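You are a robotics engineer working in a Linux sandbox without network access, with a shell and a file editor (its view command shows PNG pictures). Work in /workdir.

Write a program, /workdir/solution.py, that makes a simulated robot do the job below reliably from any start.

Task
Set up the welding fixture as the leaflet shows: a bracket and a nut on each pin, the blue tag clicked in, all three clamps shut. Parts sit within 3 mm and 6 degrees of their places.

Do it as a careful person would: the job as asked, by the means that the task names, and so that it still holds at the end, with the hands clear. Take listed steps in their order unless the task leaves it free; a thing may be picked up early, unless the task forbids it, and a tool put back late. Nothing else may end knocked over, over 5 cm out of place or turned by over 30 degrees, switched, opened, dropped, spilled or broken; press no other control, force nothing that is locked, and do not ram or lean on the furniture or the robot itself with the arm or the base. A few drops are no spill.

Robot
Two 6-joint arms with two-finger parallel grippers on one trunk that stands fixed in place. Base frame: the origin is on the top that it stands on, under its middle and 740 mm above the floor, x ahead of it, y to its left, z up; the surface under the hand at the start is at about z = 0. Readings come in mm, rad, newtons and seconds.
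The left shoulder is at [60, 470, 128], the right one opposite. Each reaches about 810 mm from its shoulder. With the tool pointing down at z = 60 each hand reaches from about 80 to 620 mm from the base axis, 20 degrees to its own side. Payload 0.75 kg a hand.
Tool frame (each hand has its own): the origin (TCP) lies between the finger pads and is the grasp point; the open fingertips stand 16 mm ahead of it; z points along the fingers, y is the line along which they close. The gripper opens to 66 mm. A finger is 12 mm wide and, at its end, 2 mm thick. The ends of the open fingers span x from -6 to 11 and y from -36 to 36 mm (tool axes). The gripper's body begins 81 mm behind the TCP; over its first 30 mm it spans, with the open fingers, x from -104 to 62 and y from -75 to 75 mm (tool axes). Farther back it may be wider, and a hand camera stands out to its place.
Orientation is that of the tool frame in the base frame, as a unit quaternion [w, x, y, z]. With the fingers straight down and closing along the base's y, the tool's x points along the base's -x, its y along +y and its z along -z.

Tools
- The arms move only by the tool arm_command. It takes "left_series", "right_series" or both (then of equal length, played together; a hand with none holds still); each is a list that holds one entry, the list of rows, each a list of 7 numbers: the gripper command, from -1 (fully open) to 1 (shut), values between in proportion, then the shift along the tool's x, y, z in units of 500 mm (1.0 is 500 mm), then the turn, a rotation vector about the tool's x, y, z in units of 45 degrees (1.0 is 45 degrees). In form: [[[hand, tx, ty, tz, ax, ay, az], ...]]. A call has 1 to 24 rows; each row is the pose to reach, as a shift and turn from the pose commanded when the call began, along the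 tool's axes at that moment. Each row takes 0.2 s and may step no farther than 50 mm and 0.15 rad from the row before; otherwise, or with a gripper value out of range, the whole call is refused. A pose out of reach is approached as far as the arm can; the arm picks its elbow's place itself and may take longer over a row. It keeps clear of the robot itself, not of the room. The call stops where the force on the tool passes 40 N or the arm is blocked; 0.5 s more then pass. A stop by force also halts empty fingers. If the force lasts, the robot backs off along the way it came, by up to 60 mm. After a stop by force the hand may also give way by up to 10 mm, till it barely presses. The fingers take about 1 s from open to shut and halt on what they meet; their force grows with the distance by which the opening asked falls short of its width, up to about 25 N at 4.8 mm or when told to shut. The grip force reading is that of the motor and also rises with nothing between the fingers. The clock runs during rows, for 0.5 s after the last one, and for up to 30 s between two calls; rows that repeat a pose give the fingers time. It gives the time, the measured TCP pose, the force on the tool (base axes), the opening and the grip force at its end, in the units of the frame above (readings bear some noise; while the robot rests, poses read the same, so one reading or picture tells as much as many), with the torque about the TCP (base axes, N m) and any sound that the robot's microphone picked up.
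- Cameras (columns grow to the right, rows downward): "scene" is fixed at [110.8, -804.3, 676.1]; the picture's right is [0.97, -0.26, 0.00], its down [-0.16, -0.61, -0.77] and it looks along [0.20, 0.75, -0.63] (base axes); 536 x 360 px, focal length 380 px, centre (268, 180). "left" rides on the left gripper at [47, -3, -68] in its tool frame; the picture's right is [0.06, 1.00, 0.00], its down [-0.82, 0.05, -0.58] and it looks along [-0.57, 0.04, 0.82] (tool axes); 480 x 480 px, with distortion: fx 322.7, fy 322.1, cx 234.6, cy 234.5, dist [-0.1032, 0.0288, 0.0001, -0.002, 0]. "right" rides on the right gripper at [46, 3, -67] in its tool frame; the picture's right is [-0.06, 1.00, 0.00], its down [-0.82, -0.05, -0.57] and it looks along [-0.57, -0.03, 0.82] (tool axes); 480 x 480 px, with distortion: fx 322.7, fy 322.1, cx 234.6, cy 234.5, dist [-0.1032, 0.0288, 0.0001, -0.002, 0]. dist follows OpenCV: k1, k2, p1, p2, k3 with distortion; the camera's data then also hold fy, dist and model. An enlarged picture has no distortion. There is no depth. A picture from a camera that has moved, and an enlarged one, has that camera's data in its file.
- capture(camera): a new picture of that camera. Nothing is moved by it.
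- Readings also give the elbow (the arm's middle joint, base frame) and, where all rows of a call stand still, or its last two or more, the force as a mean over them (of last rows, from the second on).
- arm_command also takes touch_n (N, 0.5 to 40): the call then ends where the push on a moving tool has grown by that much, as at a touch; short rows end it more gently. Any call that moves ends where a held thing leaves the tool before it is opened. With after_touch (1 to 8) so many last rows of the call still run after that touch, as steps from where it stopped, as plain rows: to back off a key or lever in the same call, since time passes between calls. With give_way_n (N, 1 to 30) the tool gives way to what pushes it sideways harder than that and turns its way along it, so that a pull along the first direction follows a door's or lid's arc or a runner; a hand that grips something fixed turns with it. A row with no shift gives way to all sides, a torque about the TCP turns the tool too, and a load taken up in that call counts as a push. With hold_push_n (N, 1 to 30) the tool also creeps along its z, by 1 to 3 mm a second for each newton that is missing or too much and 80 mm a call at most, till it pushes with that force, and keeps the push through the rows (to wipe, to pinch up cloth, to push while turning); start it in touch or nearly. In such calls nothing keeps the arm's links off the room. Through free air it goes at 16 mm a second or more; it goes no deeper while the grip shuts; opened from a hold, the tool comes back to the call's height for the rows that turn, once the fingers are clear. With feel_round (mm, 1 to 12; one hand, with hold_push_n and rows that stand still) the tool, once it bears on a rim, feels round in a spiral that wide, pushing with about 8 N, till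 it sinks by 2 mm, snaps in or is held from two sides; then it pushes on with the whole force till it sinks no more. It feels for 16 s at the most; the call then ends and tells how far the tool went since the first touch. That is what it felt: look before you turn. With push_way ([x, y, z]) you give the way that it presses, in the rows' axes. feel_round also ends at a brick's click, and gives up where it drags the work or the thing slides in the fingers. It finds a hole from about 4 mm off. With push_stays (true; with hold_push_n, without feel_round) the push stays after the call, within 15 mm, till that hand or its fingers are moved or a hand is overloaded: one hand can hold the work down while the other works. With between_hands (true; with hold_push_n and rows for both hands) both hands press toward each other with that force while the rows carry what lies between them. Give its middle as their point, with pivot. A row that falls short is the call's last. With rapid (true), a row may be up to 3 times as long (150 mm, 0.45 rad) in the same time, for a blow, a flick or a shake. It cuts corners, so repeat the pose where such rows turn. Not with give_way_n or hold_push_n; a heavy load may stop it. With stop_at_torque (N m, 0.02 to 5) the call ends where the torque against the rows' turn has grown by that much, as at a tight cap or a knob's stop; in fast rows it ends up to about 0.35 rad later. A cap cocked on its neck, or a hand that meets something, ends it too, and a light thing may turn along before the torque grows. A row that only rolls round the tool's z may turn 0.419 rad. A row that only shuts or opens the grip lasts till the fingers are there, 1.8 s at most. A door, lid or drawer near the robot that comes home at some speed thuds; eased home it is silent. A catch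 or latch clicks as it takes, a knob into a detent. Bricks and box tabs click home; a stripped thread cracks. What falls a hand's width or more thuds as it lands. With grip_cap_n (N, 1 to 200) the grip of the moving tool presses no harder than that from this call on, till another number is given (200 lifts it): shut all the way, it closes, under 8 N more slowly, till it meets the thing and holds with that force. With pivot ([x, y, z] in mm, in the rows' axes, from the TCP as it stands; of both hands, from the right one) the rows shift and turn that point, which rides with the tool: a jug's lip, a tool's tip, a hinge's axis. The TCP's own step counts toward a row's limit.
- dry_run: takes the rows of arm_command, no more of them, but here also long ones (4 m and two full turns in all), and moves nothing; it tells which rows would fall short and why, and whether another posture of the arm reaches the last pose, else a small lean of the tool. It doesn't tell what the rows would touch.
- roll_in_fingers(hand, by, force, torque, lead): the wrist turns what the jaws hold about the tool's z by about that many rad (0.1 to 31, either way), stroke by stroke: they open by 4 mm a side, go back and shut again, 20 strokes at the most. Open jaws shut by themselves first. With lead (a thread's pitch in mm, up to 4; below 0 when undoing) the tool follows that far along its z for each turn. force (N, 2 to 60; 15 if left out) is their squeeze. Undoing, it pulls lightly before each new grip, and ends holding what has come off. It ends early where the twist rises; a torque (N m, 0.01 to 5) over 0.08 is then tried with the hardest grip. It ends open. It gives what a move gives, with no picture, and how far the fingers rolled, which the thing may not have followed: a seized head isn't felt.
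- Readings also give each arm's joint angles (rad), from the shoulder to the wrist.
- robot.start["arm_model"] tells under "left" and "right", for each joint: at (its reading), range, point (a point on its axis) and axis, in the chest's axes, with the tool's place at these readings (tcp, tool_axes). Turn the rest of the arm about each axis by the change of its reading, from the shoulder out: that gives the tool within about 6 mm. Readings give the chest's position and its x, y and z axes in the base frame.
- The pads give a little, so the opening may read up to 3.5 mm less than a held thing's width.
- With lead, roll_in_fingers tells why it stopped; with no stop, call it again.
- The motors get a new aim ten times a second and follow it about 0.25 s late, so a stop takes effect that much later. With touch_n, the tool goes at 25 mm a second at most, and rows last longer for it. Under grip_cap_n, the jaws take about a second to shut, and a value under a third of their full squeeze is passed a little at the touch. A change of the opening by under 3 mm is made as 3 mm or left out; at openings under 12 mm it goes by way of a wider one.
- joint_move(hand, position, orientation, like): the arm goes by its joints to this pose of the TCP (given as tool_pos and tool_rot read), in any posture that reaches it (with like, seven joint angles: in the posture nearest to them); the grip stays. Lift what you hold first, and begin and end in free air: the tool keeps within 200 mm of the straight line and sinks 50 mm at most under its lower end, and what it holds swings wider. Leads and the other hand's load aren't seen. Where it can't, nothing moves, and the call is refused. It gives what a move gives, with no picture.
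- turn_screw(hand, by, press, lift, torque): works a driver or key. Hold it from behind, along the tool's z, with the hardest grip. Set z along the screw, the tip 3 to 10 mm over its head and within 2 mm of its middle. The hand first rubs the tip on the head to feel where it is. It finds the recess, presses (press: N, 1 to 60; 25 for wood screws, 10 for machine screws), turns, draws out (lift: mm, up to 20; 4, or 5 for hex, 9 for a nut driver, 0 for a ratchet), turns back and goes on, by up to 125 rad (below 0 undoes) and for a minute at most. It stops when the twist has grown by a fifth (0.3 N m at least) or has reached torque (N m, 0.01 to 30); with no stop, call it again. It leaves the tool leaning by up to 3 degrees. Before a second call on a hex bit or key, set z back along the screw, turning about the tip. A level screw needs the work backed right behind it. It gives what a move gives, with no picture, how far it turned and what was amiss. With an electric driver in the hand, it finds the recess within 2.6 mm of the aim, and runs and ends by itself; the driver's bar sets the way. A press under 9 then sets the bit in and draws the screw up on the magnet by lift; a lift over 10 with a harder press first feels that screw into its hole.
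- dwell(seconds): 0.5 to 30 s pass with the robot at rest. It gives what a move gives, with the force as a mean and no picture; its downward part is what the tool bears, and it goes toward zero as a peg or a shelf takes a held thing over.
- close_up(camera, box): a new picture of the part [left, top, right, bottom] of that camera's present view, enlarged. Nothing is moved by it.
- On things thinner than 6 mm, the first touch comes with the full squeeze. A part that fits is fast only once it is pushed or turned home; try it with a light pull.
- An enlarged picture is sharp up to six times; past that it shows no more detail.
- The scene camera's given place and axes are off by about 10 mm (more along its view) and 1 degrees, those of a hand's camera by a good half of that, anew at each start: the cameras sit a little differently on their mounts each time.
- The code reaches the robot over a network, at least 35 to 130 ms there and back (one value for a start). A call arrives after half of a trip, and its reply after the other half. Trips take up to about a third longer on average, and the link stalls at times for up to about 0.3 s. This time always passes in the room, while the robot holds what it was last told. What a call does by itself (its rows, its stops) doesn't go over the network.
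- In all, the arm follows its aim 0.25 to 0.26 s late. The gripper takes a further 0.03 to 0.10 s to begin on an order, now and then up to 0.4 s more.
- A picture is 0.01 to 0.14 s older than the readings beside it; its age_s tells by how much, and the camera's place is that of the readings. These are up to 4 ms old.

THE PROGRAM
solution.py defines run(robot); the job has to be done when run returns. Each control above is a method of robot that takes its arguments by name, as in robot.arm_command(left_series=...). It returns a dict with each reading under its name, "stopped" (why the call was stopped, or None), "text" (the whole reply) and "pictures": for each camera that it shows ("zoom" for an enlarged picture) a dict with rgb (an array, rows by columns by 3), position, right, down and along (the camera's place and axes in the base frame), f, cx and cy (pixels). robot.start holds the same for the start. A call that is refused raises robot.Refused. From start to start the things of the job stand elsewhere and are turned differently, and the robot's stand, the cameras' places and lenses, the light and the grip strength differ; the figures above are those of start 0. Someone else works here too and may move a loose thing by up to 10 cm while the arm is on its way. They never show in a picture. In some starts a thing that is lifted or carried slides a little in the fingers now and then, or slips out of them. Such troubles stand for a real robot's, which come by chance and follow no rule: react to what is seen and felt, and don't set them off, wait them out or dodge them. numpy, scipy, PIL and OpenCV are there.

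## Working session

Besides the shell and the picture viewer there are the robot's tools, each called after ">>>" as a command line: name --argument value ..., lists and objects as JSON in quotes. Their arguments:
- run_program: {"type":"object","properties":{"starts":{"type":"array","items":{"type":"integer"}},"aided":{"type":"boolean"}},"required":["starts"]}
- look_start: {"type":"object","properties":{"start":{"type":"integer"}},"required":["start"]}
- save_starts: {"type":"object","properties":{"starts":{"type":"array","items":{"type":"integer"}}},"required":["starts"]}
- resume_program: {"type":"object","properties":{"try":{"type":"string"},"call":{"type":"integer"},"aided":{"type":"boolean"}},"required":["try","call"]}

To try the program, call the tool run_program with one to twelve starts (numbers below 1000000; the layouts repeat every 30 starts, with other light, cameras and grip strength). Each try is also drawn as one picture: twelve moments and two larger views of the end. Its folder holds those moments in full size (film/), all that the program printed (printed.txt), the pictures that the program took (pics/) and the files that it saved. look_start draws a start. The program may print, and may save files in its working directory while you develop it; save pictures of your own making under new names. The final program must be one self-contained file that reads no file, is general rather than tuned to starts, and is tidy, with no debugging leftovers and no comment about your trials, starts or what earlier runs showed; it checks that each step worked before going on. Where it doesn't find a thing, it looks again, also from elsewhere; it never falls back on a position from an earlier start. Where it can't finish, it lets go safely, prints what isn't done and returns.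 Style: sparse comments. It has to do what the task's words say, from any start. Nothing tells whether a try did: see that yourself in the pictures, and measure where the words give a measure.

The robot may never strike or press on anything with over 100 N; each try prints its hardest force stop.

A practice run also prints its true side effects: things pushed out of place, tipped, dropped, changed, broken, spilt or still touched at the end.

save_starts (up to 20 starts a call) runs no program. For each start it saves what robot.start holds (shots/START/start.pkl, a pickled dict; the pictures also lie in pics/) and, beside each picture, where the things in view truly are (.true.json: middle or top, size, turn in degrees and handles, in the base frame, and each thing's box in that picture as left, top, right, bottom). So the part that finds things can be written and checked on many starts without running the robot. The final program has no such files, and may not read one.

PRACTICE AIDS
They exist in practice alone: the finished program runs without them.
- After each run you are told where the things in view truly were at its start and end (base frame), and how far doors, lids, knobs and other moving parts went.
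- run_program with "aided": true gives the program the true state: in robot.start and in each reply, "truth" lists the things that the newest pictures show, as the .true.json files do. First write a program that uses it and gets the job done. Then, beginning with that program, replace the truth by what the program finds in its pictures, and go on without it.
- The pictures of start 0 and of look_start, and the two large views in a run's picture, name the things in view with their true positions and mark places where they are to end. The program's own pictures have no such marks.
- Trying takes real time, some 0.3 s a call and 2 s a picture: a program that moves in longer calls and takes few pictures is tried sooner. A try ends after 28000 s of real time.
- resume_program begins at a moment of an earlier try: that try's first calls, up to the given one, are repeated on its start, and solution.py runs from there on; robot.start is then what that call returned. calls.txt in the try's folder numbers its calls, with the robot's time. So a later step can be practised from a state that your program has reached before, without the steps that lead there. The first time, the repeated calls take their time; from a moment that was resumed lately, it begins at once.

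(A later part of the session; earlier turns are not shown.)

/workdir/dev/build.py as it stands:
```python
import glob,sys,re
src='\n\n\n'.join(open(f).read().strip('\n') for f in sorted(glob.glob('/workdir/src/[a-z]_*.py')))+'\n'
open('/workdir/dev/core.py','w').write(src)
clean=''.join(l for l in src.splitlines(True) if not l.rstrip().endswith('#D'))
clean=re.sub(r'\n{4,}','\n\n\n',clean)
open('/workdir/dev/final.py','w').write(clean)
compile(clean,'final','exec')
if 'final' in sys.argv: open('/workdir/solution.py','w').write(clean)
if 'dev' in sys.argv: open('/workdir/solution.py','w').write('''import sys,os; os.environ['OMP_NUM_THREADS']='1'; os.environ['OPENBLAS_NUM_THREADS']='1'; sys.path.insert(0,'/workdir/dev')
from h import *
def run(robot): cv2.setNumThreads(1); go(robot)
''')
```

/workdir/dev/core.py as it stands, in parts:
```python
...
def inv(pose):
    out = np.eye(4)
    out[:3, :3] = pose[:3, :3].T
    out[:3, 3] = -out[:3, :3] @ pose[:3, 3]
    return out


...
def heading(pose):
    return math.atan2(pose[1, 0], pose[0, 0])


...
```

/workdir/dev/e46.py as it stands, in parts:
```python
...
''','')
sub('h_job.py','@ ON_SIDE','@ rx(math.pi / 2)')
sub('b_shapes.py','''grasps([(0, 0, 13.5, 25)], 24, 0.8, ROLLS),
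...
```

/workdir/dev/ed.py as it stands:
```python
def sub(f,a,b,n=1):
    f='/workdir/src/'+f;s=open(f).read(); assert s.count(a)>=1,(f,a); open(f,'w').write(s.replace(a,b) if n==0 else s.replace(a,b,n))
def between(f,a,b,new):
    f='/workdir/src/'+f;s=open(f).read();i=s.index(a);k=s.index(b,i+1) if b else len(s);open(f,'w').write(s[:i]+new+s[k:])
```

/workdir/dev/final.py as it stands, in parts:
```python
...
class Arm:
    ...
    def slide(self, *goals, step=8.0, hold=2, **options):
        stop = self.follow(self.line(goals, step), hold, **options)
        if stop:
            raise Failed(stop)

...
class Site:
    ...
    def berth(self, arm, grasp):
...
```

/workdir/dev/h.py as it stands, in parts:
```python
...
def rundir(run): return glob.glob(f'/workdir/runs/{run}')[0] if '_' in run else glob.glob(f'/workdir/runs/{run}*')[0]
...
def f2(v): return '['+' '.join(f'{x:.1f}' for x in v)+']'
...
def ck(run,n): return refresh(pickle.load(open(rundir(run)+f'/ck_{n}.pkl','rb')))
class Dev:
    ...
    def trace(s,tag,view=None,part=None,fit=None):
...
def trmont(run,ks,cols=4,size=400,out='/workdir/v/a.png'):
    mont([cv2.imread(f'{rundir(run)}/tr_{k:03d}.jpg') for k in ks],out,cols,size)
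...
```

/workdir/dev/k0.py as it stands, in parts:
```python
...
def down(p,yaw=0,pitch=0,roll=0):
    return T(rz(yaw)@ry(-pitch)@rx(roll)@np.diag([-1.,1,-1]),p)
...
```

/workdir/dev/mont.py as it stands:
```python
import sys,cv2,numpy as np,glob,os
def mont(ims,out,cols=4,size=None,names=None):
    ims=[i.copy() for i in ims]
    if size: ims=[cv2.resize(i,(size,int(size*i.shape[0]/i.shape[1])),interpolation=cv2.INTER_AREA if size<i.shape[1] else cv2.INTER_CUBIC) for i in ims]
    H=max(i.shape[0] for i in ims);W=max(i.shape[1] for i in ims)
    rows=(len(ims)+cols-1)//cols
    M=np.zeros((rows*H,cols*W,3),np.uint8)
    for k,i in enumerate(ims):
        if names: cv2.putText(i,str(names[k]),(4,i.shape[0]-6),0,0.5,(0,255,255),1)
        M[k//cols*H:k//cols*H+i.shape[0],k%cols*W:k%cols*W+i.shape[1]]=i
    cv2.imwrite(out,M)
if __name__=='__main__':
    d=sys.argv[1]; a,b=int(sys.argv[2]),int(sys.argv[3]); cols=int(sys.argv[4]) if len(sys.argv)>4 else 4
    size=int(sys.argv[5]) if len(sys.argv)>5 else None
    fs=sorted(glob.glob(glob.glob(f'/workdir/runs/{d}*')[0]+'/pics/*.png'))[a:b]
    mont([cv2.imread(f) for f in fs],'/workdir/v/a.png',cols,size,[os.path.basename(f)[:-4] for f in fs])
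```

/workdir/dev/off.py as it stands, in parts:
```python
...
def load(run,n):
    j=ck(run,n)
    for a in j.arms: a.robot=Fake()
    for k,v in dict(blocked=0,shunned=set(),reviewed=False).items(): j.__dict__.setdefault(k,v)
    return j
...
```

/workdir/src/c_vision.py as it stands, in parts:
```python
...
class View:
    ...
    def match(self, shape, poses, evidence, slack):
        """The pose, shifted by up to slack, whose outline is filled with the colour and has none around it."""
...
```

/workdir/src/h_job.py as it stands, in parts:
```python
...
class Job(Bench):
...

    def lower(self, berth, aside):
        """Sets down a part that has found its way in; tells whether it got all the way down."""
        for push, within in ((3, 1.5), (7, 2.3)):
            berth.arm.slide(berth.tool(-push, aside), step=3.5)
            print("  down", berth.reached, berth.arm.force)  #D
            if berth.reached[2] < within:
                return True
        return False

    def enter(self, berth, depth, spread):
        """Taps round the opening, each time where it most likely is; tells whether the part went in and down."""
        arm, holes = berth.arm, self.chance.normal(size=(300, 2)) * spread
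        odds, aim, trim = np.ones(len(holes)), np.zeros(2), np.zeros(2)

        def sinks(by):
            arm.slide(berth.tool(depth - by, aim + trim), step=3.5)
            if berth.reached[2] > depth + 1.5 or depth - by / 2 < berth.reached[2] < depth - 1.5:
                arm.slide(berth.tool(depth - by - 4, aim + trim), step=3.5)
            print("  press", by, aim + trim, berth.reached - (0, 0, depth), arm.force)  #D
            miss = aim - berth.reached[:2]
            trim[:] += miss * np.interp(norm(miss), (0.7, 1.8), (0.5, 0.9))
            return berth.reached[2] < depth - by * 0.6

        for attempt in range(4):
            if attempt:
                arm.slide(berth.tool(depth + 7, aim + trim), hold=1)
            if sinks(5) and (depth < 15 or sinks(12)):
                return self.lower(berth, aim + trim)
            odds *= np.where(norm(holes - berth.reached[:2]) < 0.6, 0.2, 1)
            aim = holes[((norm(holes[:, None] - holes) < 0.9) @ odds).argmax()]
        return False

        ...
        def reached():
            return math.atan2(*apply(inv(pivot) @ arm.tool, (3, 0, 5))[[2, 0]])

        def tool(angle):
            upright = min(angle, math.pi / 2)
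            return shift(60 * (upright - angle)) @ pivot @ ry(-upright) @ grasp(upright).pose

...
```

```bash
cd /workdir/dev; python3 - <<'E'
from h import *
L=pickle.load(open(rundir('046_start7')+'/log.pkl','rb'))
for n in list(range(609,626))+list(range(689,696)):
    name,k,r=L[n]
    if name in('arm_command',): print(n,len(k['left_series'][0]),f2(np.array(k['left_series'][0][-1][1:4])*500),f2(r['left_tool_pos']),np.round(r['left_joint angles'],3),f2(r['left_wrist_force']),r['stopped'],[l for l in r['text'].splitlines() if 'short' in l or 'reach' in l or 'clear' in l])
for n in (616,623,637):
    j=ck('046_start7',n);a=j.arms[1];print(n,a.bias*1000,a.lean,(a.aim-a.q)*1000,a.command[:3,3])
E
```

```text
611 10 [-2.4 -1.0 24.2] [324.6 -2.2 83.7] [ 1.07  0.72  0.    0.96 -0.02  1.46 -2.06] [3.1 -5.7 0.5] None []
612 8 [-0.8 0.3 -2.8] [322.7 -1.5 82.5] [ 1.07  0.72  0.    0.96 -0.03  1.47 -2.05] [4.8 -8.1 1.0] None []
613 8 [0.2 0.6 -3.3] [321.6 -2.6 83.5] [ 1.07  0.72  0.    0.96 -0.02  1.47 -2.05] [-0.6 0.1 -3.2] None []
614 8 [0.7 0.1 -2.8] [322.5 -3.3 86.7] [ 1.07  0.72  0.    0.95 -0.02  1.47 -2.05] [4.7 -9.2 0.7] None []
617 6 [-0.0 -0.0 10.7] [322.5 -2.5 77.1] [ 1.07  0.72  0.    0.98 -0.02  1.44 -2.05] [4.9 -9.0 0.7] None []
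618 5 [0.3 0.2 7.0] [323.2 -3.6 74.4] [ 1.07  0.72  0.    0.99 -0.02  1.42 -2.05] [2.5 -4.5 0.8] None []
619 7 [-0.3 -0.5 14.0] [323.4 -4.1 66.2] [ 1.07  0.72  0.    1.02 -0.02  1.39 -2.05] [1.0 -2.9 0.6] None []
620 4 [-0.0 0.0 4.0] [323.5 -3.7 61.8] [ 1.07  0.72  0.    1.02 -0.02  1.38 -2.05] [1.5 -2.7 0.8] None []
621 16 [0.7 0.8 -48.3] [323.3 -2.8 100.5] [ 1.07  0.7   0.    0.94 -0.02  1.49 -2.06] [1.6 -3.8 -1.0] None []
624 6 [-1.0 -0.9 23.2] [324.3 -3.9 87.6] [ 1.07  0.71  0.    0.96 -0.02  1.45 -2.06] [1.0 -3.6 1.3] None []
625 4 [-0.0 0.0 4.0] [324.2 -3.6 83.0] [ 1.07  0.71  0.    0.98 -0.02  1.44 -2.06] [1.6 -3.6 0.9] None []
689 8 [0.3 0.1 -3.5] [322.7 -3.6 86.5] [ 1.07  0.72  0.    0.94 -0.02  1.48 -2.05] [4.9 -7.6 0.7] None []
692 6 [0.1 -0.2 10.7] [322.1 -3.0 77.0] [ 1.07  0.72  0.    0.97 -0.02  1.45 -2.05] [4.7 -9.4 -0.7] None []
693 5 [0.6 -0.1 7.0] [323.0 -3.5 72.9] [ 1.07  0.72  0.    0.98 -0.02  1.43 -2.05] [3.4 -7.9 0.9] None []
694 7 [-0.0 -0.4 14.0] [323.6 -3.3 64.0] [ 1.07  0.73  0.    1.01 -0.02  1.39 -2.05] [1.3 -4.7 0.9] None []
695 4 [-0.0 0.0 4.0] [324.1 -3.8 61.2] [ 1.07  0.73  0.    1.02 -0.02  1.38 -2.05] [2.4 -4.7 2.1] None []
616 [  2.57 -16.85  -9.48  -2.71   8.9    3.37] [-0.93  1.    1.    1.   -1.   -1.  ] [ 1.59 -5.24  0.55 -1.47  0.7   3.23] [323.98  -4.59 103.75]
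623 [  2.57 -16.85  -9.48  -2.71   8.9    3.37] [-0.97  0.02  1.    0.89 -1.   -0.63] [ -0.35  13.42  13.34  -1.24 -16.97  -3.13] [324.2   -4.77 116.31]
637 [  2.57 -16.85  -9.48  -2.71   8.9    3.37] [ 0.8   0.02  1.    0.77 -1.    0.92] [-4.19 19.82 -2.48  0.55 -3.01 -8.04] [325.79  -3.85 116.33]
```

```bash
cd /workdir/dev; python3 - <<'E'
from ed import *
between('h_job.py','    def lower(self, berth, aside):','    def enter(self','''    def lower(self, berth, aside):
        """Sets down a part that has found its way in; tells whether it got all the way down."""
        for push in (3, 7, 11, 15):
            before = berth.reached[2]
            berth.arm.slide(berth.tool(-push, aside), step=3.5)
            print("  down", berth.reached, berth.arm.force)  #D
            if berth.reached[2] < (1.5 if push == 3 else 2.3):
                return True
            if push > 3 and before - berth.reached[2] < 1.5:
                break
        return False

''')
sub('h_job.py','''                arm.slide(berth.tool(depth - by - 4, aim + trim), step=3.5)
''','''                for more in (4, 8, 12):
                    before = berth.reached[2]
                    arm.slide(berth.tool(depth - by - more, aim + trim), step=3.5)
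                    if berth.reached[2] < depth - by * 0.6 or before - berth.reached[2] < 2.5:
                        break
''')
E
sed -n '/def lower/,/def click_in/p' ../src/h_job.py; python3 build.py dev; python3 names.py final.py
```

```text
    def lower(self, berth, aside):
        """Sets down a part that has found its way in; tells whether it got all the way down."""
        for push in (3, 7, 11, 15):
            before = berth.reached[2]
            berth.arm.slide(berth.tool(-push, aside), step=3.5)
            print("  down", berth.reached, berth.arm.force)  #D
            if berth.reached[2] < (1.5 if push == 3 else 2.3):
                return True
            if push > 3 and before - berth.reached[2] < 1.5:
                break
        return False

    def enter(self, berth, depth, spread):
        """Taps round the opening, each time where it most likely is; tells whether the part went in and down."""
        arm, holes = berth.arm, self.chance.normal(size=(300, 2)) * spread
        odds, aim, trim = np.ones(len(holes)), np.zeros(2), np.zeros(2)

        def sinks(by):
            arm.slide(berth.tool(depth - by, aim + trim), step=3.5)
            if berth.reached[2] > depth + 1.5 or depth - by / 2 < berth.reached[2] < depth - 1.5:
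                for more in (4, 8, 12):
                    before = berth.reached[2]
                    arm.slide(berth.tool(depth - by - more, aim + trim), step=3.5)
                    if berth.reached[2] < depth - by * 0.6 or before - berth.reached[2] < 2.5:
                        break
            print("  press", by, aim + trim, berth.reached - (0, 0, depth), arm.force)  #D
            miss = aim - berth.reached[:2]
            trim[:] += miss * np.interp(norm(miss), (0.7, 1.8), (0.5, 0.9))
            return berth.reached[2] < depth - by * 0.6

        for attempt in range(4):
            if attempt:
                arm.slide(berth.tool(depth + 7, aim + trim), hold=1)
            if sinks(5) and (depth < 15 or sinks(12)):
                return self.lower(berth, aim + trim)
            odds *= np.where(norm(holes - berth.reached[:2]) < 0.6, 0.2, 1)
            aim = holes[((norm(holes[:, None] - holes) < 0.9) @ odds).argmax()]
        return False

    def click_in(self, tag):
unused globals ['__doc__', 'run']
attrs never read []
attrs never set []
long lines [199, 949, 1399, 1860] lines 1951
```

>>> run_program --starts '[30,36,38,41,42,43,44,46,47,48,51,52]'

```text
start 30: the program ran to its end; ended at 1271 s after 760 calls; force stops 0; side effects: none; picture: runs/047_start30/film.png
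truly, at the start (base frame, mm): copper electrode middle [330.0, -324.0, 15.0], turned 168.0 degrees; black locating pin middle [260.0, -212.0, 31.0], turned -85.0 degrees; white rest block middle [130.0, -66.0, 21.0], turned 174.0 degrees; bracket blank middle [65.0, 281.0, 17.0], turned -5.0 degrees; weld nut middle [257.0, -176.0, 24.0], turned -85.0 degrees; copper electrode middle [506.0, -18.0, 15.0], turned -39.0 degrees; black locating pin middle [320.0, -206.0, 31.0], turned -85.0 degrees; white rest block middle [172.0, -178.0, 21.0], turned -83.0 degrees; bracket blank middle [349.0, 367.0, 17.0], turned -105.0 degrees; weld nut middle [316.0, -170.0, 24.0], turned -85.0 degrees; copper electrode middle [240.0, -444.0, 15.0], turned -102.0 degrees; black locating pin middle [380.0, -200.0, 31.0], turned -85.0 degrees; white rest block middle [484.0, -268.0, 21.0], turned 106.0 degrees; bracket blank middle [473.0, 296.0, 17.0], turned 103.0 degrees; weld nut middle [376.0, -165.0, 24.0], turned -85.0 degrees; blue data tag middle [442.0, -185.0, 13.0], turned 43.0 degrees
truly, at the end (base frame, mm): black locating pin middle [294.0, -49.0, 35.0], turned -75.0 degrees; white rest block middle [370.0, 150.0, 29.0], turned 90.0 degrees; bracket blank middle [309.0, -48.0, 55.0], turned 180.0 degrees; weld nut middle [294.0, -48.0, 45.0], turned -90.0 degrees; black locating pin middle [294.0, 49.0, 35.0], turned -60.0 degrees; white rest block middle [370.0, 50.0, 29.0], turned 90.0 degrees; bracket blank middle [310.0, 149.0, 55.0], turned 180.0 degrees; weld nut middle [294.0, 49.0, 45.0], turned 151.0 degrees; copper electrode middle [294.0, -49.0, 23.0], turned -73.0 degrees; black locating pin middle [295.0, 149.0, 35.0], turned -15.0 degrees; white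 rest block middle [370.0, -50.0, 29.0], turned -90.0 degrees; bracket blank middle [309.0, 49.0, 55.0], turned -179.0 degrees; weld nut middle [295.0, 149.0, 45.0], turned -30.0 degrees; blue data tag middle [233.0, 0.0, 21.0], turned 73.0 degrees; middle red clamp middle [414.0, 50.0, 93.0], turned to -0.0 degrees (shut 0.0, open 90.0); left red clamp middle [414.0, 150.0, 93.0], turned to -0.0 degrees (shut 0.0, open 90.0)
truly, parts that move: middle red clamp turns from 0 (shut) to 90 (open) degrees: -0 at the start, -0 to -0 on the way, -0 at the end; left red clamp turns from 0 (shut) to 90 (open) degrees: -0 at the start, -0 to -0 on the way, -0 at the end
760 The fixture is set up.

start 36: the program ran to its end; ended at 1343 s after 783 calls; force stops 0; side effects: none; picture: runs/047_start36/film.png
truly, at the start (base frame, mm): copper electrode middle [417.0, -314.0, 15.0], turned -112.0 degrees; black locating pin middle [188.0, -201.0, 31.0], turned -98.0 degrees; white rest block middle [517.0, -199.0, 21.0], turned -20.0 degrees; bracket blank middle [185.0, 345.0, 17.0], turned 12.0 degrees; weld nut middle [193.0, -165.0, 24.0], turned -98.0 degrees; copper electrode middle [277.0, -473.0, 15.0], turned -159.0 degrees; white rest block middle [47.0, -173.0, 21.0], turned -82.0 degrees; bracket blank middle [388.0, 481.0, 17.0], turned -135.0 degrees; weld nut middle [253.0, -173.0, 24.0], turned -98.0 degrees; copper electrode middle [324.0, -351.0, 15.0], turned 28.0 degrees; black locating pin middle [307.0, -217.0, 31.0], turned -98.0 degrees; white rest block middle [405.0, -220.0, 21.0], turned 117.0 degrees; bracket blank middle [444.0, 205.0, 17.0], turned 84.0 degrees; weld nut middle [312.0, -182.0, 24.0], turned -98.0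 degrees; blue data tag middle [407.0, -150.0, 13.0], turned 83.0 degrees; middle red clamp middle [404.0, 50.0, 79.0], turned to 90.0 degrees (shut 0.0, open 90.0)
truly, at the end (base frame, mm): black locating pin middle [245.0, 150.0, 35.0], turned -120.0 degrees; white rest block middle [320.0, 50.0, 29.0], turned 90.0 degrees; bracket blank middle [258.0, 49.0, 55.0], turned 179.0 degrees; weld nut middle [246.0, 149.0, 45.0], turned -30.0 degrees; black locating pin middle [244.0, 50.0, 35.0], turned 45.0 degrees; white rest block middle [321.0, 150.0, 29.0], turned -90.0 degrees; bracket blank middle [260.0, 150.0, 55.0], turned 179.0 degrees; weld nut middle [244.0, 50.0, 45.0], turned -150.0 degrees; black locating pin middle [246.0, -50.0, 35.0], turned -71.0 degrees; white rest block middle [320.0, -50.0, 29.0], turned -90.0 degrees; bracket blank middle [261.0, -50.0, 55.0], turned 179.0 degrees; weld nut middle [247.0, -50.0, 45.0], turned -90.0 degrees; blue data tag middle [183.0, 0.0, 21.0], turned 112.0 degrees; middle red clamp middle [364.0, 50.0, 93.0], turned to -0.0 degrees (shut 0.0, open 90.0); left red clamp middle [364.0, 150.0, 93.0], turned to -0.0 degrees (shut 0.0, open 90.0); right red clamp middle [364.0, -50.0, 93.0], turned to -0.0 degrees (shut 0.0, open 90.0)
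truly, parts that move: middle red clamp turns from 0 (shut) to 90 (open) degrees: 90 at the start, -0 to 90 on the way, -0 at the end; right red clamp turns from 0 (shut) to 90 (open) degrees: 90 at the start, -0 to 90 on the way, -0 at the end; left red clamp turns from 0 (shut) to 90 (open) degrees: 90 at the start, -0 to 90 on the way, -0 at the end
356 trouble: the block is not where it was
783 The fixture is set up.

start 38: the program ran to its end; ended at 1114 s after 903 calls; force stops 0; side effects: none; picture: runs/047_start38/film.png
truly, at the start (base frame, mm): copper electrode middle [396.0, -497.0, 15.0], turned 94.0 degrees; black locating pin middle [209.0, -343.0, 31.0], turned -98.0 degrees; white rest block middle [269.0, -447.0, 21.0], turned -147.0 degrees; bracket blank middle [225.0, 308.0, 17.0], turned -176.0 degrees; weld nut middle [215.0, -307.0, 24.0], turned -98.0 degrees; copper electrode middle [104.0, -222.0, 15.0], turned -36.0 degrees; black locating pin middle [269.0, -351.0, 31.0], turned -98.0 degrees; white rest block middle [566.0, -338.0, 21.0], turned 15.0 degrees; bracket blank middle [390.0, 141.0, 17.0], turned 21.0 degrees; weld nut middle [274.0, -316.0, 24.0], turned -98.0 degrees; copper electrode middle [128.0, -150.0, 15.0], turned 177.0 degrees; black locating pin middle [328.0, -360.0, 31.0], turned -98.0 degrees; white rest block middle [434.0, -348.0, 21.0], turned 36.0 degrees; bracket blank middle [107.0, 1.0, 17.0], turned 101.0 degrees; weld nut middle [333.0, -324.0, 24.0], turned -98.0 degrees; blue data tag middle [123.0, -312.0, 13.0], turned 32.0 degrees
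truly, at the end (base frame, mm): copper electrode middle [295.0, -199.0, 23.0], turned 140.0 degrees; black locating pin middle [296.0, 0.0, 35.0], turned -44.0 degrees; white rest block middle [371.0, -200.0, 29.0], turned -90.0 degrees; bracket blank middle [310.0, 0.0, 55.0], turned 180.0 degrees; weld nut middle [295.0, 1.0, 45.0], turned -90.0 degrees; copper electrode middle [296.0, -100.0, 23.0], turned -50.0 degrees; black locating pin middle [296.0, -100.0, 35.0], turned -75.0 degrees; white rest block middle [370.0, 1.0, 29.0], turned 90.0 degrees; bracket blank middle [310.0, -100.0, 55.0], turned 179.0 degrees; weld nut middle [296.0, -101.0, 45.0], turned -90.0 degrees; black locating pin middle [295.0, -199.0, 35.0], turned -74.0 degrees; white rest block middle [371.0, -100.0, 29.0], turned 90.0 degrees; bracket blank middle [309.0, -200.0, 55.0], turned 178.0 degrees; weld nut middle [296.0, -198.0, 45.0], turned -90.0 degrees; blue data tag middle [233.0, -150.0, 21.0], turned 63.0 degrees; middle red clamp middle [414.0, -100.0, 93.0], turned to -0.0 degrees (shut 0.0, open 90.0)
truly, parts that move: middle red clamp turns from 0 (shut) to 90 (open) degrees: 90 at the start, -0 to 90 on the way, -0 at the end; right red clamp turns from 0 (shut) to 90 (open) degrees: 90 at the start, -0 to 90 on the way, -0 at the end; left red clamp turns from 0 (shut) to 90 (open) degrees: 90 at the start, -0 to 90 on the way, -0 at the end
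605 trouble: the bracket is not where it was
903 The fixture is set up.

start 41: the program ran to its end; ended at 1230 s after 703 calls; force stops 1, the hardest at 40 N; side effects: none; picture: runs/047_start41/film.png
truly, at the start (base frame, mm): copper electrode middle [425.0, -364.0, 15.0], turned -54.0 degrees; black locating pin middle [245.0, -148.0, 31.0], turned -90.0 degrees; white rest block middle [353.0, -353.0, 21.0], turned -50.0 degrees; bracket blank middle [62.0, 256.0, 17.0], turned -152.0 degrees; weld nut middle [245.0, -112.0, 24.0], turned -90.0 degrees; copper electrode middle [243.0, -303.0, 15.0], turned 108.0 degrees; black locating pin middle [305.0, -148.0, 31.0], turned -90.0 degrees; white rest block middle [288.0, -221.0, 21.0], turned 102.0 degrees; bracket blank middle [319.0, 372.0, 17.0], turned -84.0 degrees; weld nut middle [305.0, -112.0, 24.0], turned -90.0 degrees; copper electrode middle [496.0, -124.0, 15.0], turned 17.0 degrees; black locating pin middle [365.0, -148.0, 31.0], turned -90.0 degrees; white rest block middle [469.0, -268.0, 21.0], turned -8.0 degrees; bracket blank middle [483.0, 513.0, 17.0], turned -90.0 degrees; weld nut middle [365.0, -112.0, 24.0], turned -90.0 degrees; blue data tag middle [186.0, -173.0, 13.0], turned 109.0 degrees
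truly, at the end (base frame, mm): copper electrode middle [296.0, 0.0, 23.0], turned -9.0 degrees; black locating pin middle [296.0, 1.0, 35.0], turned -94.0 degrees; white rest block middle [370.0, 0.0, 29.0], turned -90.0 degrees; bracket blank middle [310.0, 1.0, 55.0], turned 180.0 degrees; weld nut middle [296.0, 2.0, 45.0], turned -90.0 degrees; black locating pin middle [295.0, 101.0, 35.0], turned -72.0 degrees; white rest block middle [370.0, 200.0, 29.0], turned 90.0 degrees; bracket blank middle [309.0, 102.0, 55.0], turned 180.0 degrees; weld nut middle [296.0, 102.0, 45.0], turned -150.0 degrees; black locating pin middle [296.0, 200.0, 35.0], turned 46.0 degrees; white rest block middle [370.0, 101.0, 29.0], turned -90.0 degrees; bracket blank middle [311.0, 199.0, 55.0], turned 179.0 degrees; weld nut middle [297.0, 199.0, 45.0], turned -30.0 degrees; blue data tag middle [233.0, 50.0, 21.0], turned 109.0 degrees; middle red clamp middle [414.0, 100.0, 93.0], turned to -0.0 degrees (shut 0.0, open 90.0); left red clamp middle [414.0, 200.0, 93.0], turned to -0.0 degrees (shut 0.0, open 90.0)
truly, parts that move: middle red clamp turns from 0 (shut) to 90 (open) degrees: -0 at the start, -0 to -0 on the way, -0 at the end; left red clamp turns from 0 (shut) to 90 (open) degrees: -0 at the start, -0 to -0 on the way, -0 at the end
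277 trouble: the fingers did not get round the pin
703 The fixture is set up.

start 42: the program ran to its end; ended at 1268 s after 849 calls; force stops 0; side effects: none; picture: runs/047_start42/film.png
truly, at the start (base frame, mm): copper electrode middle [93.0, -170.0, 15.0], turned -56.0 degrees; black locating pin middle [283.0, -245.0, 31.0], turned -88.0 degrees; white rest block middle [461.0, -148.0, 21.0], turned -17.0 degrees; bracket blank middle [60.0, 276.0, 17.0], turned 157.0 degrees; weld nut middle [282.0, -209.0, 24.0], turned -88.0 degrees; copper electrode middle [133.0, -70.0, 15.0], turned -134.0 degrees; black locating pin middle [343.0, -243.0, 31.0], turned -88.0 degrees; white rest block middle [141.0, -294.0, 21.0], turned 23.0 degrees; bracket blank middle [208.0, 363.0, 17.0], turned -94.0 degrees; weld nut middle [342.0, -207.0, 24.0], turned -88.0 degrees; copper electrode middle [257.0, -308.0, 15.0], turned 33.0 degrees; black locating pin middle [403.0, -242.0, 31.0], turned -88.0 degrees; white rest block middle [613.0, -323.0, 21.0], turned 11.0 degrees; bracket blank middle [360.0, 406.0, 17.0], turned 71.0 degrees; weld nut middle [402.0, -206.0, 24.0], turned -88.0 degrees; blue data tag middle [157.0, 16.0, 13.0], turned -68.0 degrees
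truly, at the end (base frame, mm): black locating pin middle [296.0, -49.0, 35.0], turned -75.0 degrees; white rest block middle [371.0, 150.0, 29.0], turned 90.0 degrees; bracket blank middle [311.0, -49.0, 55.0], turned 179.0 degrees; weld nut middle [296.0, -48.0, 45.0], turned -90.0 degrees; black locating pin middle [295.0, 51.0, 35.0], turned -61.0 degrees; white rest block middle [370.0, 51.0, 29.0], turned -90.0 degrees; bracket blank middle [309.0, 51.0, 55.0], turned 180.0 degrees; weld nut middle [295.0, 52.0, 45.0], turned 150.0 degrees; black locating pin middle [296.0, 150.0, 35.0], turned -73.0 degrees; white rest block middle [371.0, -49.0, 29.0], turned 90.0 degrees; bracket blank middle [310.0, 150.0, 55.0], turned 180.0 degrees; weld nut middle [297.0, 149.0, 45.0], turned -90.0 degrees; blue data tag middle [233.0, 0.0, 21.0], turned -67.0 degrees; middle red clamp middle [414.0, 50.0, 93.0], turned to 0.0 degrees (shut 0.0, open 90.0); left red clamp middle [414.0, 150.0, 93.0], turned to 0.0 degrees (shut 0.0, open 90.0); right red clamp middle [414.0, -50.0, 93.0], turned to -0.0 degrees (shut 0.0, open 90.0)
truly, parts that move: middle red clamp turns from 0 (shut) to 90 (open) degrees: 90 at the start, -0 to 90 on the way, 0 at the end; left red clamp turns from 0 (shut) to 90 (open) degrees: 90 at the start, 0 to 90 on the way, 0 at the end; right red clamp turns from 0 (shut) to 90 (open) degrees: 90 at the start, -0 to 90 on the way, -0 at the end
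384 trouble: the block is not where it was
849 The fixture is set up.

start 43: the program ran to its end; ended at 1156 s after 658 calls; force stops 0; side effects: none; picture: runs/047_start43/film.png
truly, at the start (base frame, mm): copper electrode middle [190.0, -55.0, 15.0], turned -102.0 degrees; black locating pin middle [251.0, -143.0, 31.0], turned -88.0 degrees; white rest block middle [458.0, -180.0, 21.0], turned -9.0 degrees; bracket blank middle [90.0, 230.0, 17.0], turned 41.0 degrees; weld nut middle [250.0, -107.0, 24.0], turned -88.0 degrees; copper electrode middle [345.0, -297.0, 15.0], turned -41.0 degrees; black locating pin middle [311.0, -140.0, 31.0], turned -88.0 degrees; white rest block middle [432.0, -301.0, 21.0], turned 12.0 degrees; bracket blank middle [265.0, 405.0, 17.0], turned -66.0 degrees; weld nut middle [310.0, -104.0, 24.0], turned -88.0 degrees; copper electrode middle [253.0, -351.0, 15.0], turned 173.0 degrees; black locating pin middle [371.0, -138.0, 31.0], turned -88.0 degrees; white rest block middle [147.0, -173.0, 21.0], turned 137.0 degrees; bracket blank middle [475.0, 423.0, 17.0], turned 111.0 degrees; weld nut middle [370.0, -102.0, 24.0], turned -88.0 degrees; blue data tag middle [292.0, -216.0, 13.0], turned -38.0 degrees
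truly, at the end (base frame, mm): black locating pin middle [294.0, 0.0, 35.0], turned -91.0 degrees; white rest block middle [370.0, 101.0, 29.0], turned -90.0 degrees; bracket blank middle [309.0, 0.0, 55.0], turned 179.0 degrees; weld nut middle [295.0, 1.0, 45.0], turned -90.0 degrees; black locating pin middle [294.0, 101.0, 35.0], turned -72.0 degrees; white rest block middle [371.0, 0.0, 29.0], turned -90.0 degrees; bracket blank middle [309.0, 101.0, 55.0], turned 179.0 degrees; weld nut middle [295.0, 102.0, 45.0], turned -150.0 degrees; black locating pin middle [295.0, 200.0, 35.0], turned 43.0 degrees; white rest block middle [370.0, 199.0, 29.0], turned 90.0 degrees; bracket blank middle [310.0, 200.0, 55.0], turned 180.0 degrees; weld nut middle [296.0, 200.0, 45.0], turned -31.0 degrees; blue data tag middle [233.0, 50.0, 21.0], turned -8.0 degrees; middle red clamp middle [414.0, 100.0, 93.0], turned to -0.0 degrees (shut 0.0, open 90.0); left red clamp middle [414.0, 200.0, 93.0], turned to -0.0 degrees (shut 0.0, open 90.0); right red clamp middle [414.0, 0.0, 93.0], turned to -0.0 degrees (shut 0.0, open 90.0)
truly, parts that move: middle red clamp turns from 0 (shut) to 90 (open) degrees: -0 at the start, -0 to -0 on the way, -0 at the end; left red clamp turns from 0 (shut) to 90 (open) degrees: -0 at the start, -0 to -0 on the way, -0 at the end; right red clamp turns from 0 (shut) to 90 (open) degrees: -0 at the start, -0 to -0 on the way, -0 at the end
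213 trouble: the electrode is not where it was
658 The fixture is set up.

start 44: the program ran to its end; ended at 1209 s after 722 calls; force stops 0; side effects: none; picture: runs/047_start44/film.png
truly, at the start (base frame, mm): copper electrode middle [205.0, -283.0, 15.0], turned 72.0 degrees; black locating pin middle [307.0, -245.0, 31.0], turned -105.0 degrees; white rest block middle [507.0, -360.0, 21.0], turned 91.0 degrees; bracket blank middle [181.0, 266.0, 17.0], turned -48.0 degrees; weld nut middle [316.0, -210.0, 24.0], turned -105.0 degrees; copper electrode middle [505.0, -189.0, 15.0], turned -15.0 degrees; black locating pin middle [365.0, -261.0, 31.0], turned -105.0 degrees; white rest block middle [381.0, -360.0, 21.0], turned -61.0 degrees; bracket blank middle [360.0, 301.0, 17.0], turned -77.0 degrees; weld nut middle [374.0, -226.0, 24.0], turned -105.0 degrees; copper electrode middle [207.0, -473.0, 15.0], turned -1.0 degrees; black locating pin middle [423.0, -277.0, 31.0], turned -105.0 degrees; white rest block middle [108.0, -98.0, 21.0], turned 76.0 degrees; bracket blank middle [486.0, 199.0, 17.0], turned 88.0 degrees; weld nut middle [432.0, -242.0, 24.0], turned -105.0 degrees; blue data tag middle [624.0, -212.0, 13.0], turned -51.0 degrees
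truly, at the end (base frame, mm): black locating pin middle [295.0, 100.0, 35.0], turned -77.0 degrees; white rest block middle [370.0, 1.0, 29.0], turned -90.0 degrees; bracket blank middle [310.0, 1.0, 55.0], turned 180.0 degrees; weld nut middle [294.0, 101.0, 45.0], turned 91.0 degrees; black locating pin middle [295.0, 0.0, 35.0], turned -75.0 degrees; white rest block middle [369.0, -100.0, 29.0], turned -90.0 degrees; bracket blank middle [309.0, 100.0, 55.0], turned -180.0 degrees; weld nut middle [295.0, 1.0, 45.0], turned -90.0 degrees; black locating pin middle [295.0, -100.0, 35.0], turned -75.0 degrees; white rest block middle [370.0, 100.0, 29.0], turned 90.0 degrees; bracket blank middle [310.0, -100.0, 55.0], turned 180.0 degrees; weld nut middle [296.0, -99.0, 45.0], turned -90.0 degrees; blue data tag middle [233.0, -50.0, 21.0], turned -6.0 degrees; middle red clamp middle [414.0, 0.0, 93.0], turned to 0.2 degrees (shut 0.0, open 90.0); left red clamp middle [414.0, 100.0, 93.0], turned to -0.0 degrees (shut 0.0, open 90.0); right red clamp middle [414.0, -100.0, 93.0], turned to -0.0 degrees (shut 0.0, open 90.0)
truly, parts that move: middle red clamp turns from 0 (shut) to 90 (open) degrees: 0.2 at the start, 0.2 to 0.2 on the way, 0.2 at the end; left red clamp turns from 0 (shut) to 90 (open) degrees: -0 at the start, -0 to -0 on the way, -0 at the end; right red clamp turns from 0 (shut) to 90 (open) degrees: -0 at the start, -0 to -0 on the way, -0 at the end
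722 The fixture is set up.

start 46: the program ran to its end; ended at 1243 s after 820 calls; force stops 0; side effects: none; picture: runs/047_start46/film.png
truly, at the start (base frame, mm): copper electrode middle [385.0, -113.0, 15.0], turned 2.0 degrees; white rest block middle [130.0, -214.0, 21.0], turned 4.0 degrees; bracket blank middle [222.0, 469.0, 17.0], turned 74.0 degrees; copper electrode middle [550.0, -226.0, 15.0], turned -108.0 degrees; white rest block middle [398.0, -190.0, 21.0], turned 16.0 degrees; bracket blank middle [337.0, 420.0, 17.0], turned -89.0 degrees; copper electrode middle [134.0, 11.0, 15.0], turned 180.0 degrees; white rest block middle [264.0, -371.0, 21.0], turned -161.0 degrees; weld nut middle [307.0, -126.0, 24.0], turned -91.0 degrees; blue data tag middle [418.0, -362.0, 13.0], turned 84.0 degrees; middle red clamp middle [454.0, 100.0, 79.0], turned to 90.0 degrees (shut 0.0, open 90.0); right red clamp middle [454.0, 0.0, 79.0], turned to 90.0 degrees (shut 0.0, open 90.0); left red clamp middle [454.0, 200.0, 79.0], turned to 90.0 degrees (shut 0.0, open 90.0); pin and nut holder middle [246.0, -143.0, 13.0], turned -91.0 degrees; leaflet middle [646.0, 104.0, 133.0], turned -95.0 degrees
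truly, at the end (base frame, mm): black locating pin middle [295.0, 199.0, 35.0], turned -32.0 degrees; white rest block middle [370.0, 100.0, 29.0], turned -90.0 degrees; bracket blank middle [310.0, 100.0, 55.0], turned 178.0 degrees; weld nut middle [296.0, 198.0, 45.0], turned -150.0 degrees; black locating pin middle [295.0, 100.0, 35.0], turned -76.0 degrees; white rest block middle [370.0, 200.0, 29.0], turned 90.0 degrees; bracket blank middle [310.0, 0.0, 55.0], turned 179.0 degrees; weld nut middle [296.0, 100.0, 45.0], turned -150.0 degrees; black locating pin middle [296.0, 1.0, 35.0], turned -91.0 degrees; white rest block middle [370.0, 0.0, 29.0], turned 90.0 degrees; bracket blank middle [310.0, 199.0, 55.0], turned -180.0 degrees; weld nut middle [296.0, 0.0, 45.0], turned -90.0 degrees; blue data tag middle [233.0, 50.0, 21.0], turned 144.0 degrees; middle red clamp middle [414.0, 100.0, 93.0], turned to -0.0 degrees (shut 0.0, open 90.0); left red clamp middle [414.0, 200.0, 93.0], turned to -0.0 degrees (shut 0.0, open 90.0); right red clamp middle [414.0, 0.0, 93.0], turned to -0.0 degrees (shut 0.0, open 90.0)
truly, parts that move: middle red clamp turns from 0 (shut) to 90 (open) degrees: 90 at the start, -0 to 90 on the way, -0 at the end; right red clamp turns from 0 (shut) to 90 (open) degrees: 90 at the start, -0 to 90 on the way, -0 at the end; left red clamp turns from 0 (shut) to 90 (open) degrees: 90 at the start, -0 to 90 on the way, -0 at the end
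820 The fixture is set up.

start 47: the program ran to its end; ended at 491 s after 237 calls; force stops 1, the hardest at 40 N; side effects: none; picture: runs/047_start47/film.png
truly, at the start (base frame, mm): copper electrode middle [360.0, -466.0, 15.0], turned 110.0 degrees; black locating pin middle [148.0, -214.0, 31.0], turned -86.0 degrees; white rest block middle [487.0, -266.0, 21.0], turned 75.0 degrees; bracket blank middle [251.0, 345.0, 17.0], turned -90.0 degrees; weld nut middle [146.0, -178.0, 24.0], turned -86.0 degrees; copper electrode middle [445.0, -363.0, 15.0], turned 122.0 degrees; black locating pin middle [208.0, -210.0, 31.0], turned -86.0 degrees; white rest block middle [390.0, -239.0, 21.0], turned 59.0 degrees; bracket blank middle [77.0, 193.0, 17.0], turned -79.0 degrees; weld nut middle [206.0, -174.0, 24.0], turned -86.0 degrees; copper electrode middle [223.0, -424.0, 15.0], turned 58.0 degrees; black locating pin middle [268.0, -206.0, 31.0], turned -86.0 degrees; white rest block middle [270.0, -302.0, 21.0], turned 15.0 degrees; bracket blank middle [360.0, 390.0, 17.0], turned 110.0 degrees; weld nut middle [266.0, -170.0, 24.0], turned -86.0 degrees; blue data tag middle [279.0, -388.0, 13.0], turned 27.0 degrees
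truly, at the end (base frame, mm): copper electrode middle [360.0, -466.0, 15.0], turned 110.0 degrees; black locating pin middle [148.0, -214.0, 31.0], turned -86.0 degrees; white rest block middle [487.0, -266.0, 21.0], turned 75.0 degrees; bracket blank middle [251.0, 345.0, 17.0], turned -90.0 degrees; weld nut middle [146.0, -178.0, 24.0], turned -86.0 degrees; copper electrode middle [445.0, -363.0, 15.0], turned 122.0 degrees; black locating pin middle [208.0, -210.0, 31.0], turned -86.0 degrees; white rest block middle [390.0, -239.0, 21.0], turned 59.0 degrees; bracket blank middle [77.0, 193.0, 17.0], turned -79.0 degrees; weld nut middle [206.0, -174.0, 24.0], turned -86.0 degrees; copper electrode middle [223.0, -424.0, 15.0], turned 58.0 degrees; black locating pin middle [268.0, -206.0, 31.0], turned -86.0 degrees; white rest block middle [270.0, -302.0, 21.0], turned 15.0 degrees; bracket blank middle [360.0, 390.0, 17.0], turned 110.0 degrees; weld nut middle [266.0, -170.0, 24.0], turned -86.0 degrees; blue data tag middle [279.0, -388.0, 13.0], turned 27.0 degrees
124 trouble: stopped in row 11 (left hand): the force on the tool passed its limit at 40 N (the readings are from after the stop); the commanded pose is now the measured one
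139 trouble: the pins and nuts were not found
153 trouble: the pins and nuts were not found
167 trouble: the pins and nuts were not found
181 trouble: the pins and nuts were not found
196 trouble: the pins and nuts were not found
210 trouble: the pins and nuts were not found
224 trouble: the pins and nuts were not found
235 trouble: the pins and nuts were not found
235 Giving up: the pins and nuts were not found
237 Not done: 1 x tag into its place, 3 x electrode into its place, 3 x pin into its place, 3 x block into its place, 3 x bracket into its place, 3 x nut into its place, 3 x clamp shut

start 48: the program ran to its end; ended at 1205 s after 688 calls; force stops 0; side effects: none; picture: runs/047_start48/film.png
truly, at the start (base frame, mm): copper electrode middle [170.0, -169.0, 15.0], turned 2.0 degrees; black locating pin middle [268.0, -207.0, 31.0], turned -94.0 degrees; white rest block middle [50.0, -212.0, 21.0], turned -19.0 degrees; bracket blank middle [65.0, 153.0, 17.0], turned -115.0 degrees; weld nut middle [270.0, -172.0, 24.0], turned -94.0 degrees; copper electrode middle [456.0, -213.0, 15.0], turned 150.0 degrees; black locating pin middle [328.0, -212.0, 31.0], turned -94.0 degrees; white rest block middle [374.0, -428.0, 21.0], turned -85.0 degrees; bracket blank middle [342.0, 358.0, 17.0], turned -97.0 degrees; weld nut middle [330.0, -176.0, 24.0], turned -94.0 degrees; copper electrode middle [478.0, -15.0, 15.0], turned -7.0 degrees; black locating pin middle [387.0, -216.0, 31.0], turned -94.0 degrees; white rest block middle [406.0, -356.0, 21.0], turned 180.0 degrees; bracket blank middle [464.0, 340.0, 17.0], turned 92.0 degrees; weld nut middle [390.0, -180.0, 24.0], turned -94.0 degrees; blue data tag middle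 [474.0, -145.0, 13.0], turned 61.0 degrees
truly, at the end (base frame, mm): black locating pin middle [296.0, 150.0, 35.0], turned 60.0 degrees; white rest block middle [371.0, 149.0, 29.0], turned -90.0 degrees; bracket blank middle [310.0, -49.0, 55.0], turned 179.0 degrees; weld nut middle [296.0, 149.0, 45.0], turned -90.0 degrees; white rest block middle [370.0, -50.0, 29.0], turned 90.0 degrees; bracket blank middle [310.0, 50.0, 55.0], turned 179.0 degrees; weld nut middle [295.0, 51.0, 45.0], turned -90.0 degrees; black locating pin middle [295.0, -49.0, 35.0], turned -75.0 degrees; white rest block middle [370.0, 50.0, 29.0], turned 90.0 degrees; bracket blank middle [310.0, 150.0, 55.0], turned 180.0 degrees; weld nut middle [295.0, -48.0, 45.0], turned -90.0 degrees; blue data tag middle [233.0, 0.0, 21.0], turned 91.0 degrees; middle red clamp middle [414.0, 50.0, 93.0], turned to -0.0 degrees (shut 0.0, open 90.0); left red clamp middle [414.0, 150.0, 93.0], turned to -0.0 degrees (shut 0.0, open 90.0); right red clamp middle [414.0, -50.0, 93.0], turned to -0.0 degrees (shut 0.0, open 90.0); leaflet middle [653.0, 38.0, 133.0], turned -88.0 degrees
truly, parts that move: right red clamp turns from 0 (shut) to 90 (open) degrees: 90 at the start, -0 to 90 on the way, -0 at the end; middle red clamp turns from 0 (shut) to 90 (open) degrees: 90 at the start, -0 to 90 on the way, -0 at the end; left red clamp turns from 0 (shut) to 90 (open) degrees: 90 at the start, -0 to 90 on the way, -0 at the end
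367 trouble: the block is not where it was
688 The fixture is set up.

start 51: the program ran to its end; ended at 1427 s after 859 calls; force stops 0; side effects: none; picture: runs/047_start51/film.png
truly, at the start (base frame, mm): copper electrode middle [407.0, -254.0, 15.0], turned -99.0 degrees; black locating pin middle [212.0, -319.0, 31.0], turned -79.0 degrees; white rest block middle [340.0, -488.0, 21.0], turned 141.0 degrees; bracket blank middle [51.0, 316.0, 17.0], turned 44.0 degrees; copper electrode middle [325.0, -393.0, 15.0], turned 46.0 degrees; black locating pin middle [270.0, -307.0, 31.0], turned -79.0 degrees; white rest block middle [59.0, -230.0, 21.0], turned -80.0 degrees; bracket blank middle [228.0, 239.0, 17.0], turned -102.0 degrees; copper electrode middle [194.0, -393.0, 15.0], turned 82.0 degrees; white rest block middle [424.0, -350.0, 21.0], turned 44.0 degrees; bracket blank middle [453.0, 249.0, 17.0], turned 118.0 degrees; pin and nut holder middle [267.0, -289.0, 13.0], turned -79.0 degrees; right red clamp middle [404.0, -150.0, 79.0], turned to 90.0 degrees (shut 0.0, open 90.0); leaflet middle [597.0, -104.0, 133.0], turned -89.0 degrees; middle red clamp middle [404.0, -50.0, 79.0], turned to 90.0 degrees (shut 0.0, open 90.0); left red clamp middle [404.0, 50.0, 79.0], turned to 90.0 degrees (shut 0.0, open 90.0)
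truly, at the end (base frame, mm): black locating pin middle [246.0, -149.0, 35.0], turned -60.0 degrees; white rest block middle [320.0, -151.0, 29.0], turned -90.0 degrees; bracket blank middle [260.0, 50.0, 55.0], turned 180.0 degrees; weld nut middle [246.0, -148.0, 45.0], turned -90.0 degrees; black locating pin middle [245.0, -49.0, 35.0], turned -60.0 degrees; white rest block middle [320.0, 51.0, 29.0], turned 90.0 degrees; bracket blank middle [260.0, -150.0, 55.0], turned 179.0 degrees; weld nut middle [246.0, -49.0, 45.0], turned -90.0 degrees; black locating pin middle [245.0, 50.0, 35.0], turned 179.0 degrees; white rest block middle [320.0, -50.0, 29.0], turned -90.0 degrees; bracket blank middle [260.0, -50.0, 55.0], turned 180.0 degrees; weld nut middle [245.0, 49.0, 45.0], turned -150.0 degrees; blue data tag middle [183.0, -100.0, 21.0], turned 175.0 degrees; middle red clamp middle [364.0, -50.0, 93.0], turned to -0.0 degrees (shut 0.0, open 90.0); left red clamp middle [364.0, 50.0, 93.0], turned to -0.0 degrees (shut 0.0, open 90.0); right red clamp middle [364.0, -150.0, 93.0], turned to -0.0 degrees (shut 0.0, open 90.0)
truly, parts that move: right red clamp turns from 0 (shut) to 90 (open) degrees: 90 at the start, -0 to 90 on the way, -0 at the end; middle red clamp turns from 0 (shut) to 90 (open) degrees: 90 at the start, 0 to 90 on the way, -0 at the end; left red clamp turns from 0 (shut) to 90 (open) degrees: 90 at the start, -0 to 90 on the way, -0 at the end
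183 trouble: no free way
637 trouble: the bracket has slid too far in the fingers
644 trouble: the bracket has slid too far in the fingers
648 trouble: there is no place to set the bracket down
651 trouble: there is no place to set the bracket down
859 The fixture is set up.

start 52: the program ran to its end; ended at 1177 s after 668 calls; force stops 0; side effects: none; picture: runs/047_start52/film.png
truly, at the start (base frame, mm): copper electrode middle [125.0, -86.0, 15.0], turned 136.0 degrees; black locating pin middle [225.0, -239.0, 31.0], turned -119.0 degrees; white rest block middle [600.0, -300.0, 21.0], turned -24.0 degrees; bracket blank middle [160.0, 235.0, 17.0], turned -2.0 degrees; weld nut middle [243.0, -207.0, 24.0], turned -119.0 degrees; copper electrode middle [288.0, -462.0, 15.0], turned -106.0 degrees; black locating pin middle [278.0, -268.0, 31.0], turned -119.0 degrees; white rest block middle [154.0, -259.0, 21.0], turned 95.0 degrees; bracket blank middle [379.0, 360.0, 17.0], turned -173.0 degrees; weld nut middle [295.0, -237.0, 24.0], turned -119.0 degrees; copper electrode middle [494.0, -273.0, 15.0], turned -8.0 degrees; black locating pin middle [330.0, -298.0, 31.0], turned -119.0 degrees; white rest block middle [366.0, -461.0, 21.0], turned -60.0 degrees; bracket blank middle [474.0, 206.0, 17.0], turned -67.0 degrees; weld nut middle [348.0, -266.0, 24.0], turned -119.0 degrees; blue data tag middle [522.0, -13.0, 13.0], turned 117.0 degrees
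truly, at the end (base frame, mm): black locating pin middle [295.0, 99.0, 35.0], turned -101.0 degrees; white rest block middle [370.0, 0.0, 29.0], turned 90.0 degrees; bracket blank middle [310.0, -1.0, 55.0], turned 179.0 degrees; weld nut middle [294.0, 100.0, 45.0], turned 151.0 degrees; black locating pin middle [295.0, 0.0, 35.0], turned -104.0 degrees; white rest block middle [370.0, 100.0, 29.0], turned -90.0 degrees; bracket blank middle [309.0, 98.0, 55.0], turned -179.0 degrees; weld nut middle [296.0, 0.0, 45.0], turned -90.0 degrees; black locating pin middle [296.0, -99.0, 35.0], turned -90.0 degrees; white rest block middle [370.0, -100.0, 29.0], turned -90.0 degrees; bracket blank middle [311.0, -99.0, 55.0], turned 179.0 degrees; weld nut middle [297.0, -99.0, 45.0], turned -90.0 degrees; blue data tag middle [233.0, -50.0, 21.0], turned -47.0 degrees; middle red clamp middle [414.0, 0.0, 93.0], turned to -0.0 degrees (shut 0.0, open 90.0); left red clamp middle [414.0, 100.0, 93.0], turned to 0.0 degrees (shut 0.0, open 90.0); right red clamp middle [414.0, -100.0, 93.0], turned to -0.0 degrees (shut 0.0, open 90.0)
truly, parts that move: right red clamp turns from 0 (shut) to 90 (open) degrees: 90 at the start, -0 to 90 on the way, -0 at the end; middle red clamp turns from 0 (shut) to 90 (open) degrees: 90 at the start, -0 to 90 on the way, -0 at the end; left red clamp turns from 0 (shut) to 90 (open) degrees: 90 at the start, 0 to 90 on the way, 0 at the end
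668 The fixture is set up.
```

```bash
cd /workdir/runs; head -32 047_start47/trace.txt | cut -c1-130; cd ../dev; python3 - <<'E'
from h import *
import re
ks=[int(m[1]) for l in open(rundir('047_start47')+'/trace.txt') if (m:=re.match(r'\d+ #(\d+)',l))]
print(ks);trmont('047_start47',ks[:8],4,400)
j=ck('047_start47',[int(l.split()[0]) for l in open(rundir('047_start47')+'/trace.txt') if 'ckpt' in l][3])
B=inv(j.arms[0].base_frame)
for t in j.loose: print(t.kind.name,f2((B@t.pose)[:3,3]),round(np.degrees(heading(B@t.pose))))
print(f2((B@j.leaflet.pose)[:3,3]),B[:2,3])
for a in j.arms: print(a.calibration*np.array([57]*6+[1]*3+[57]*3+[1]*3+[57]*2),len(a.sightings))
E
```

```text
0 ckpt step
101 ckpt step
101 #1 search l ['tag', 'electrode', 'block', 'bracket']
101 #2 search r ['tag', 'electrode', 'block', 'bracket']
105 #3 search r ['tag', 'electrode', 'bracket']
109 #4 search l ['tag', 'electrode']
113 #5 search r ['tag', 'electrode']
117 #6 search r []
117 ckpt step
122 stock 0.07 0.1
124 trouble: stopped in row 11 (left hand): the force on the tool passed its limit at 40 N (the readings are from after the stop);
125 ckpt step
129 stock 0.09 0.09
132 stock 0.06 0.11
136 stock 0.07 0.08
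139 stock 0.05 0.08
139 trouble: the pins and nuts were not found
140 ckpt step
143 stock 0.06 0.08
146 stock 0.05 0.05
150 stock 0.07 0.08
153 stock 0.04 0.07
153 trouble: the pins and nuts were not found
154 ckpt step
157 stock 0.05 0.06
160 stock 0.06 0.07
164 stock 0.07 0.07
167 stock 0.05 0.07
167 trouble: the pins and nuts were not found
168 ckpt step
171 stock 0.06 0.1
174 stock 0.05 0.06
[1, 2, 3, 4, 5, 6]
bracket [348.6 407.5 -0.3] 110
bracket [244.3 334.4 -0.5] -90
holder [543.0 405.3 -0.0] 144
block [480.8 -262.7 0.1] 75
block [382.9 -234.9 0.0] 59
block [263.3 -298.3 0.1] 15
electrode [438.8 -358.9 -0.1] 0
bracket [74.6 182.5 -0.2] -79
electrode [351.7 -460.7 -0.2] 0
tag [269.9 -382.4 -0.2] 0
electrode [214.6 -418.9 -0.2] 0
[490.0 124.0 0.0] [288.  54.]
[ 1.   -0.12  0.03 -3.4   0.63 -1.01  0.09 -0.92 -8.9  -0.34  0.3  -0.06 -4.21  7.67  0.44 -0.25  0.23] 11
[  0.14   0.02  -0.32  -0.48   1.95   1.66 -10.09   4.5   -2.97  -0.25   0.18   0.1   -1.38   5.05  -0.73  -0.1    0.15] 11
```

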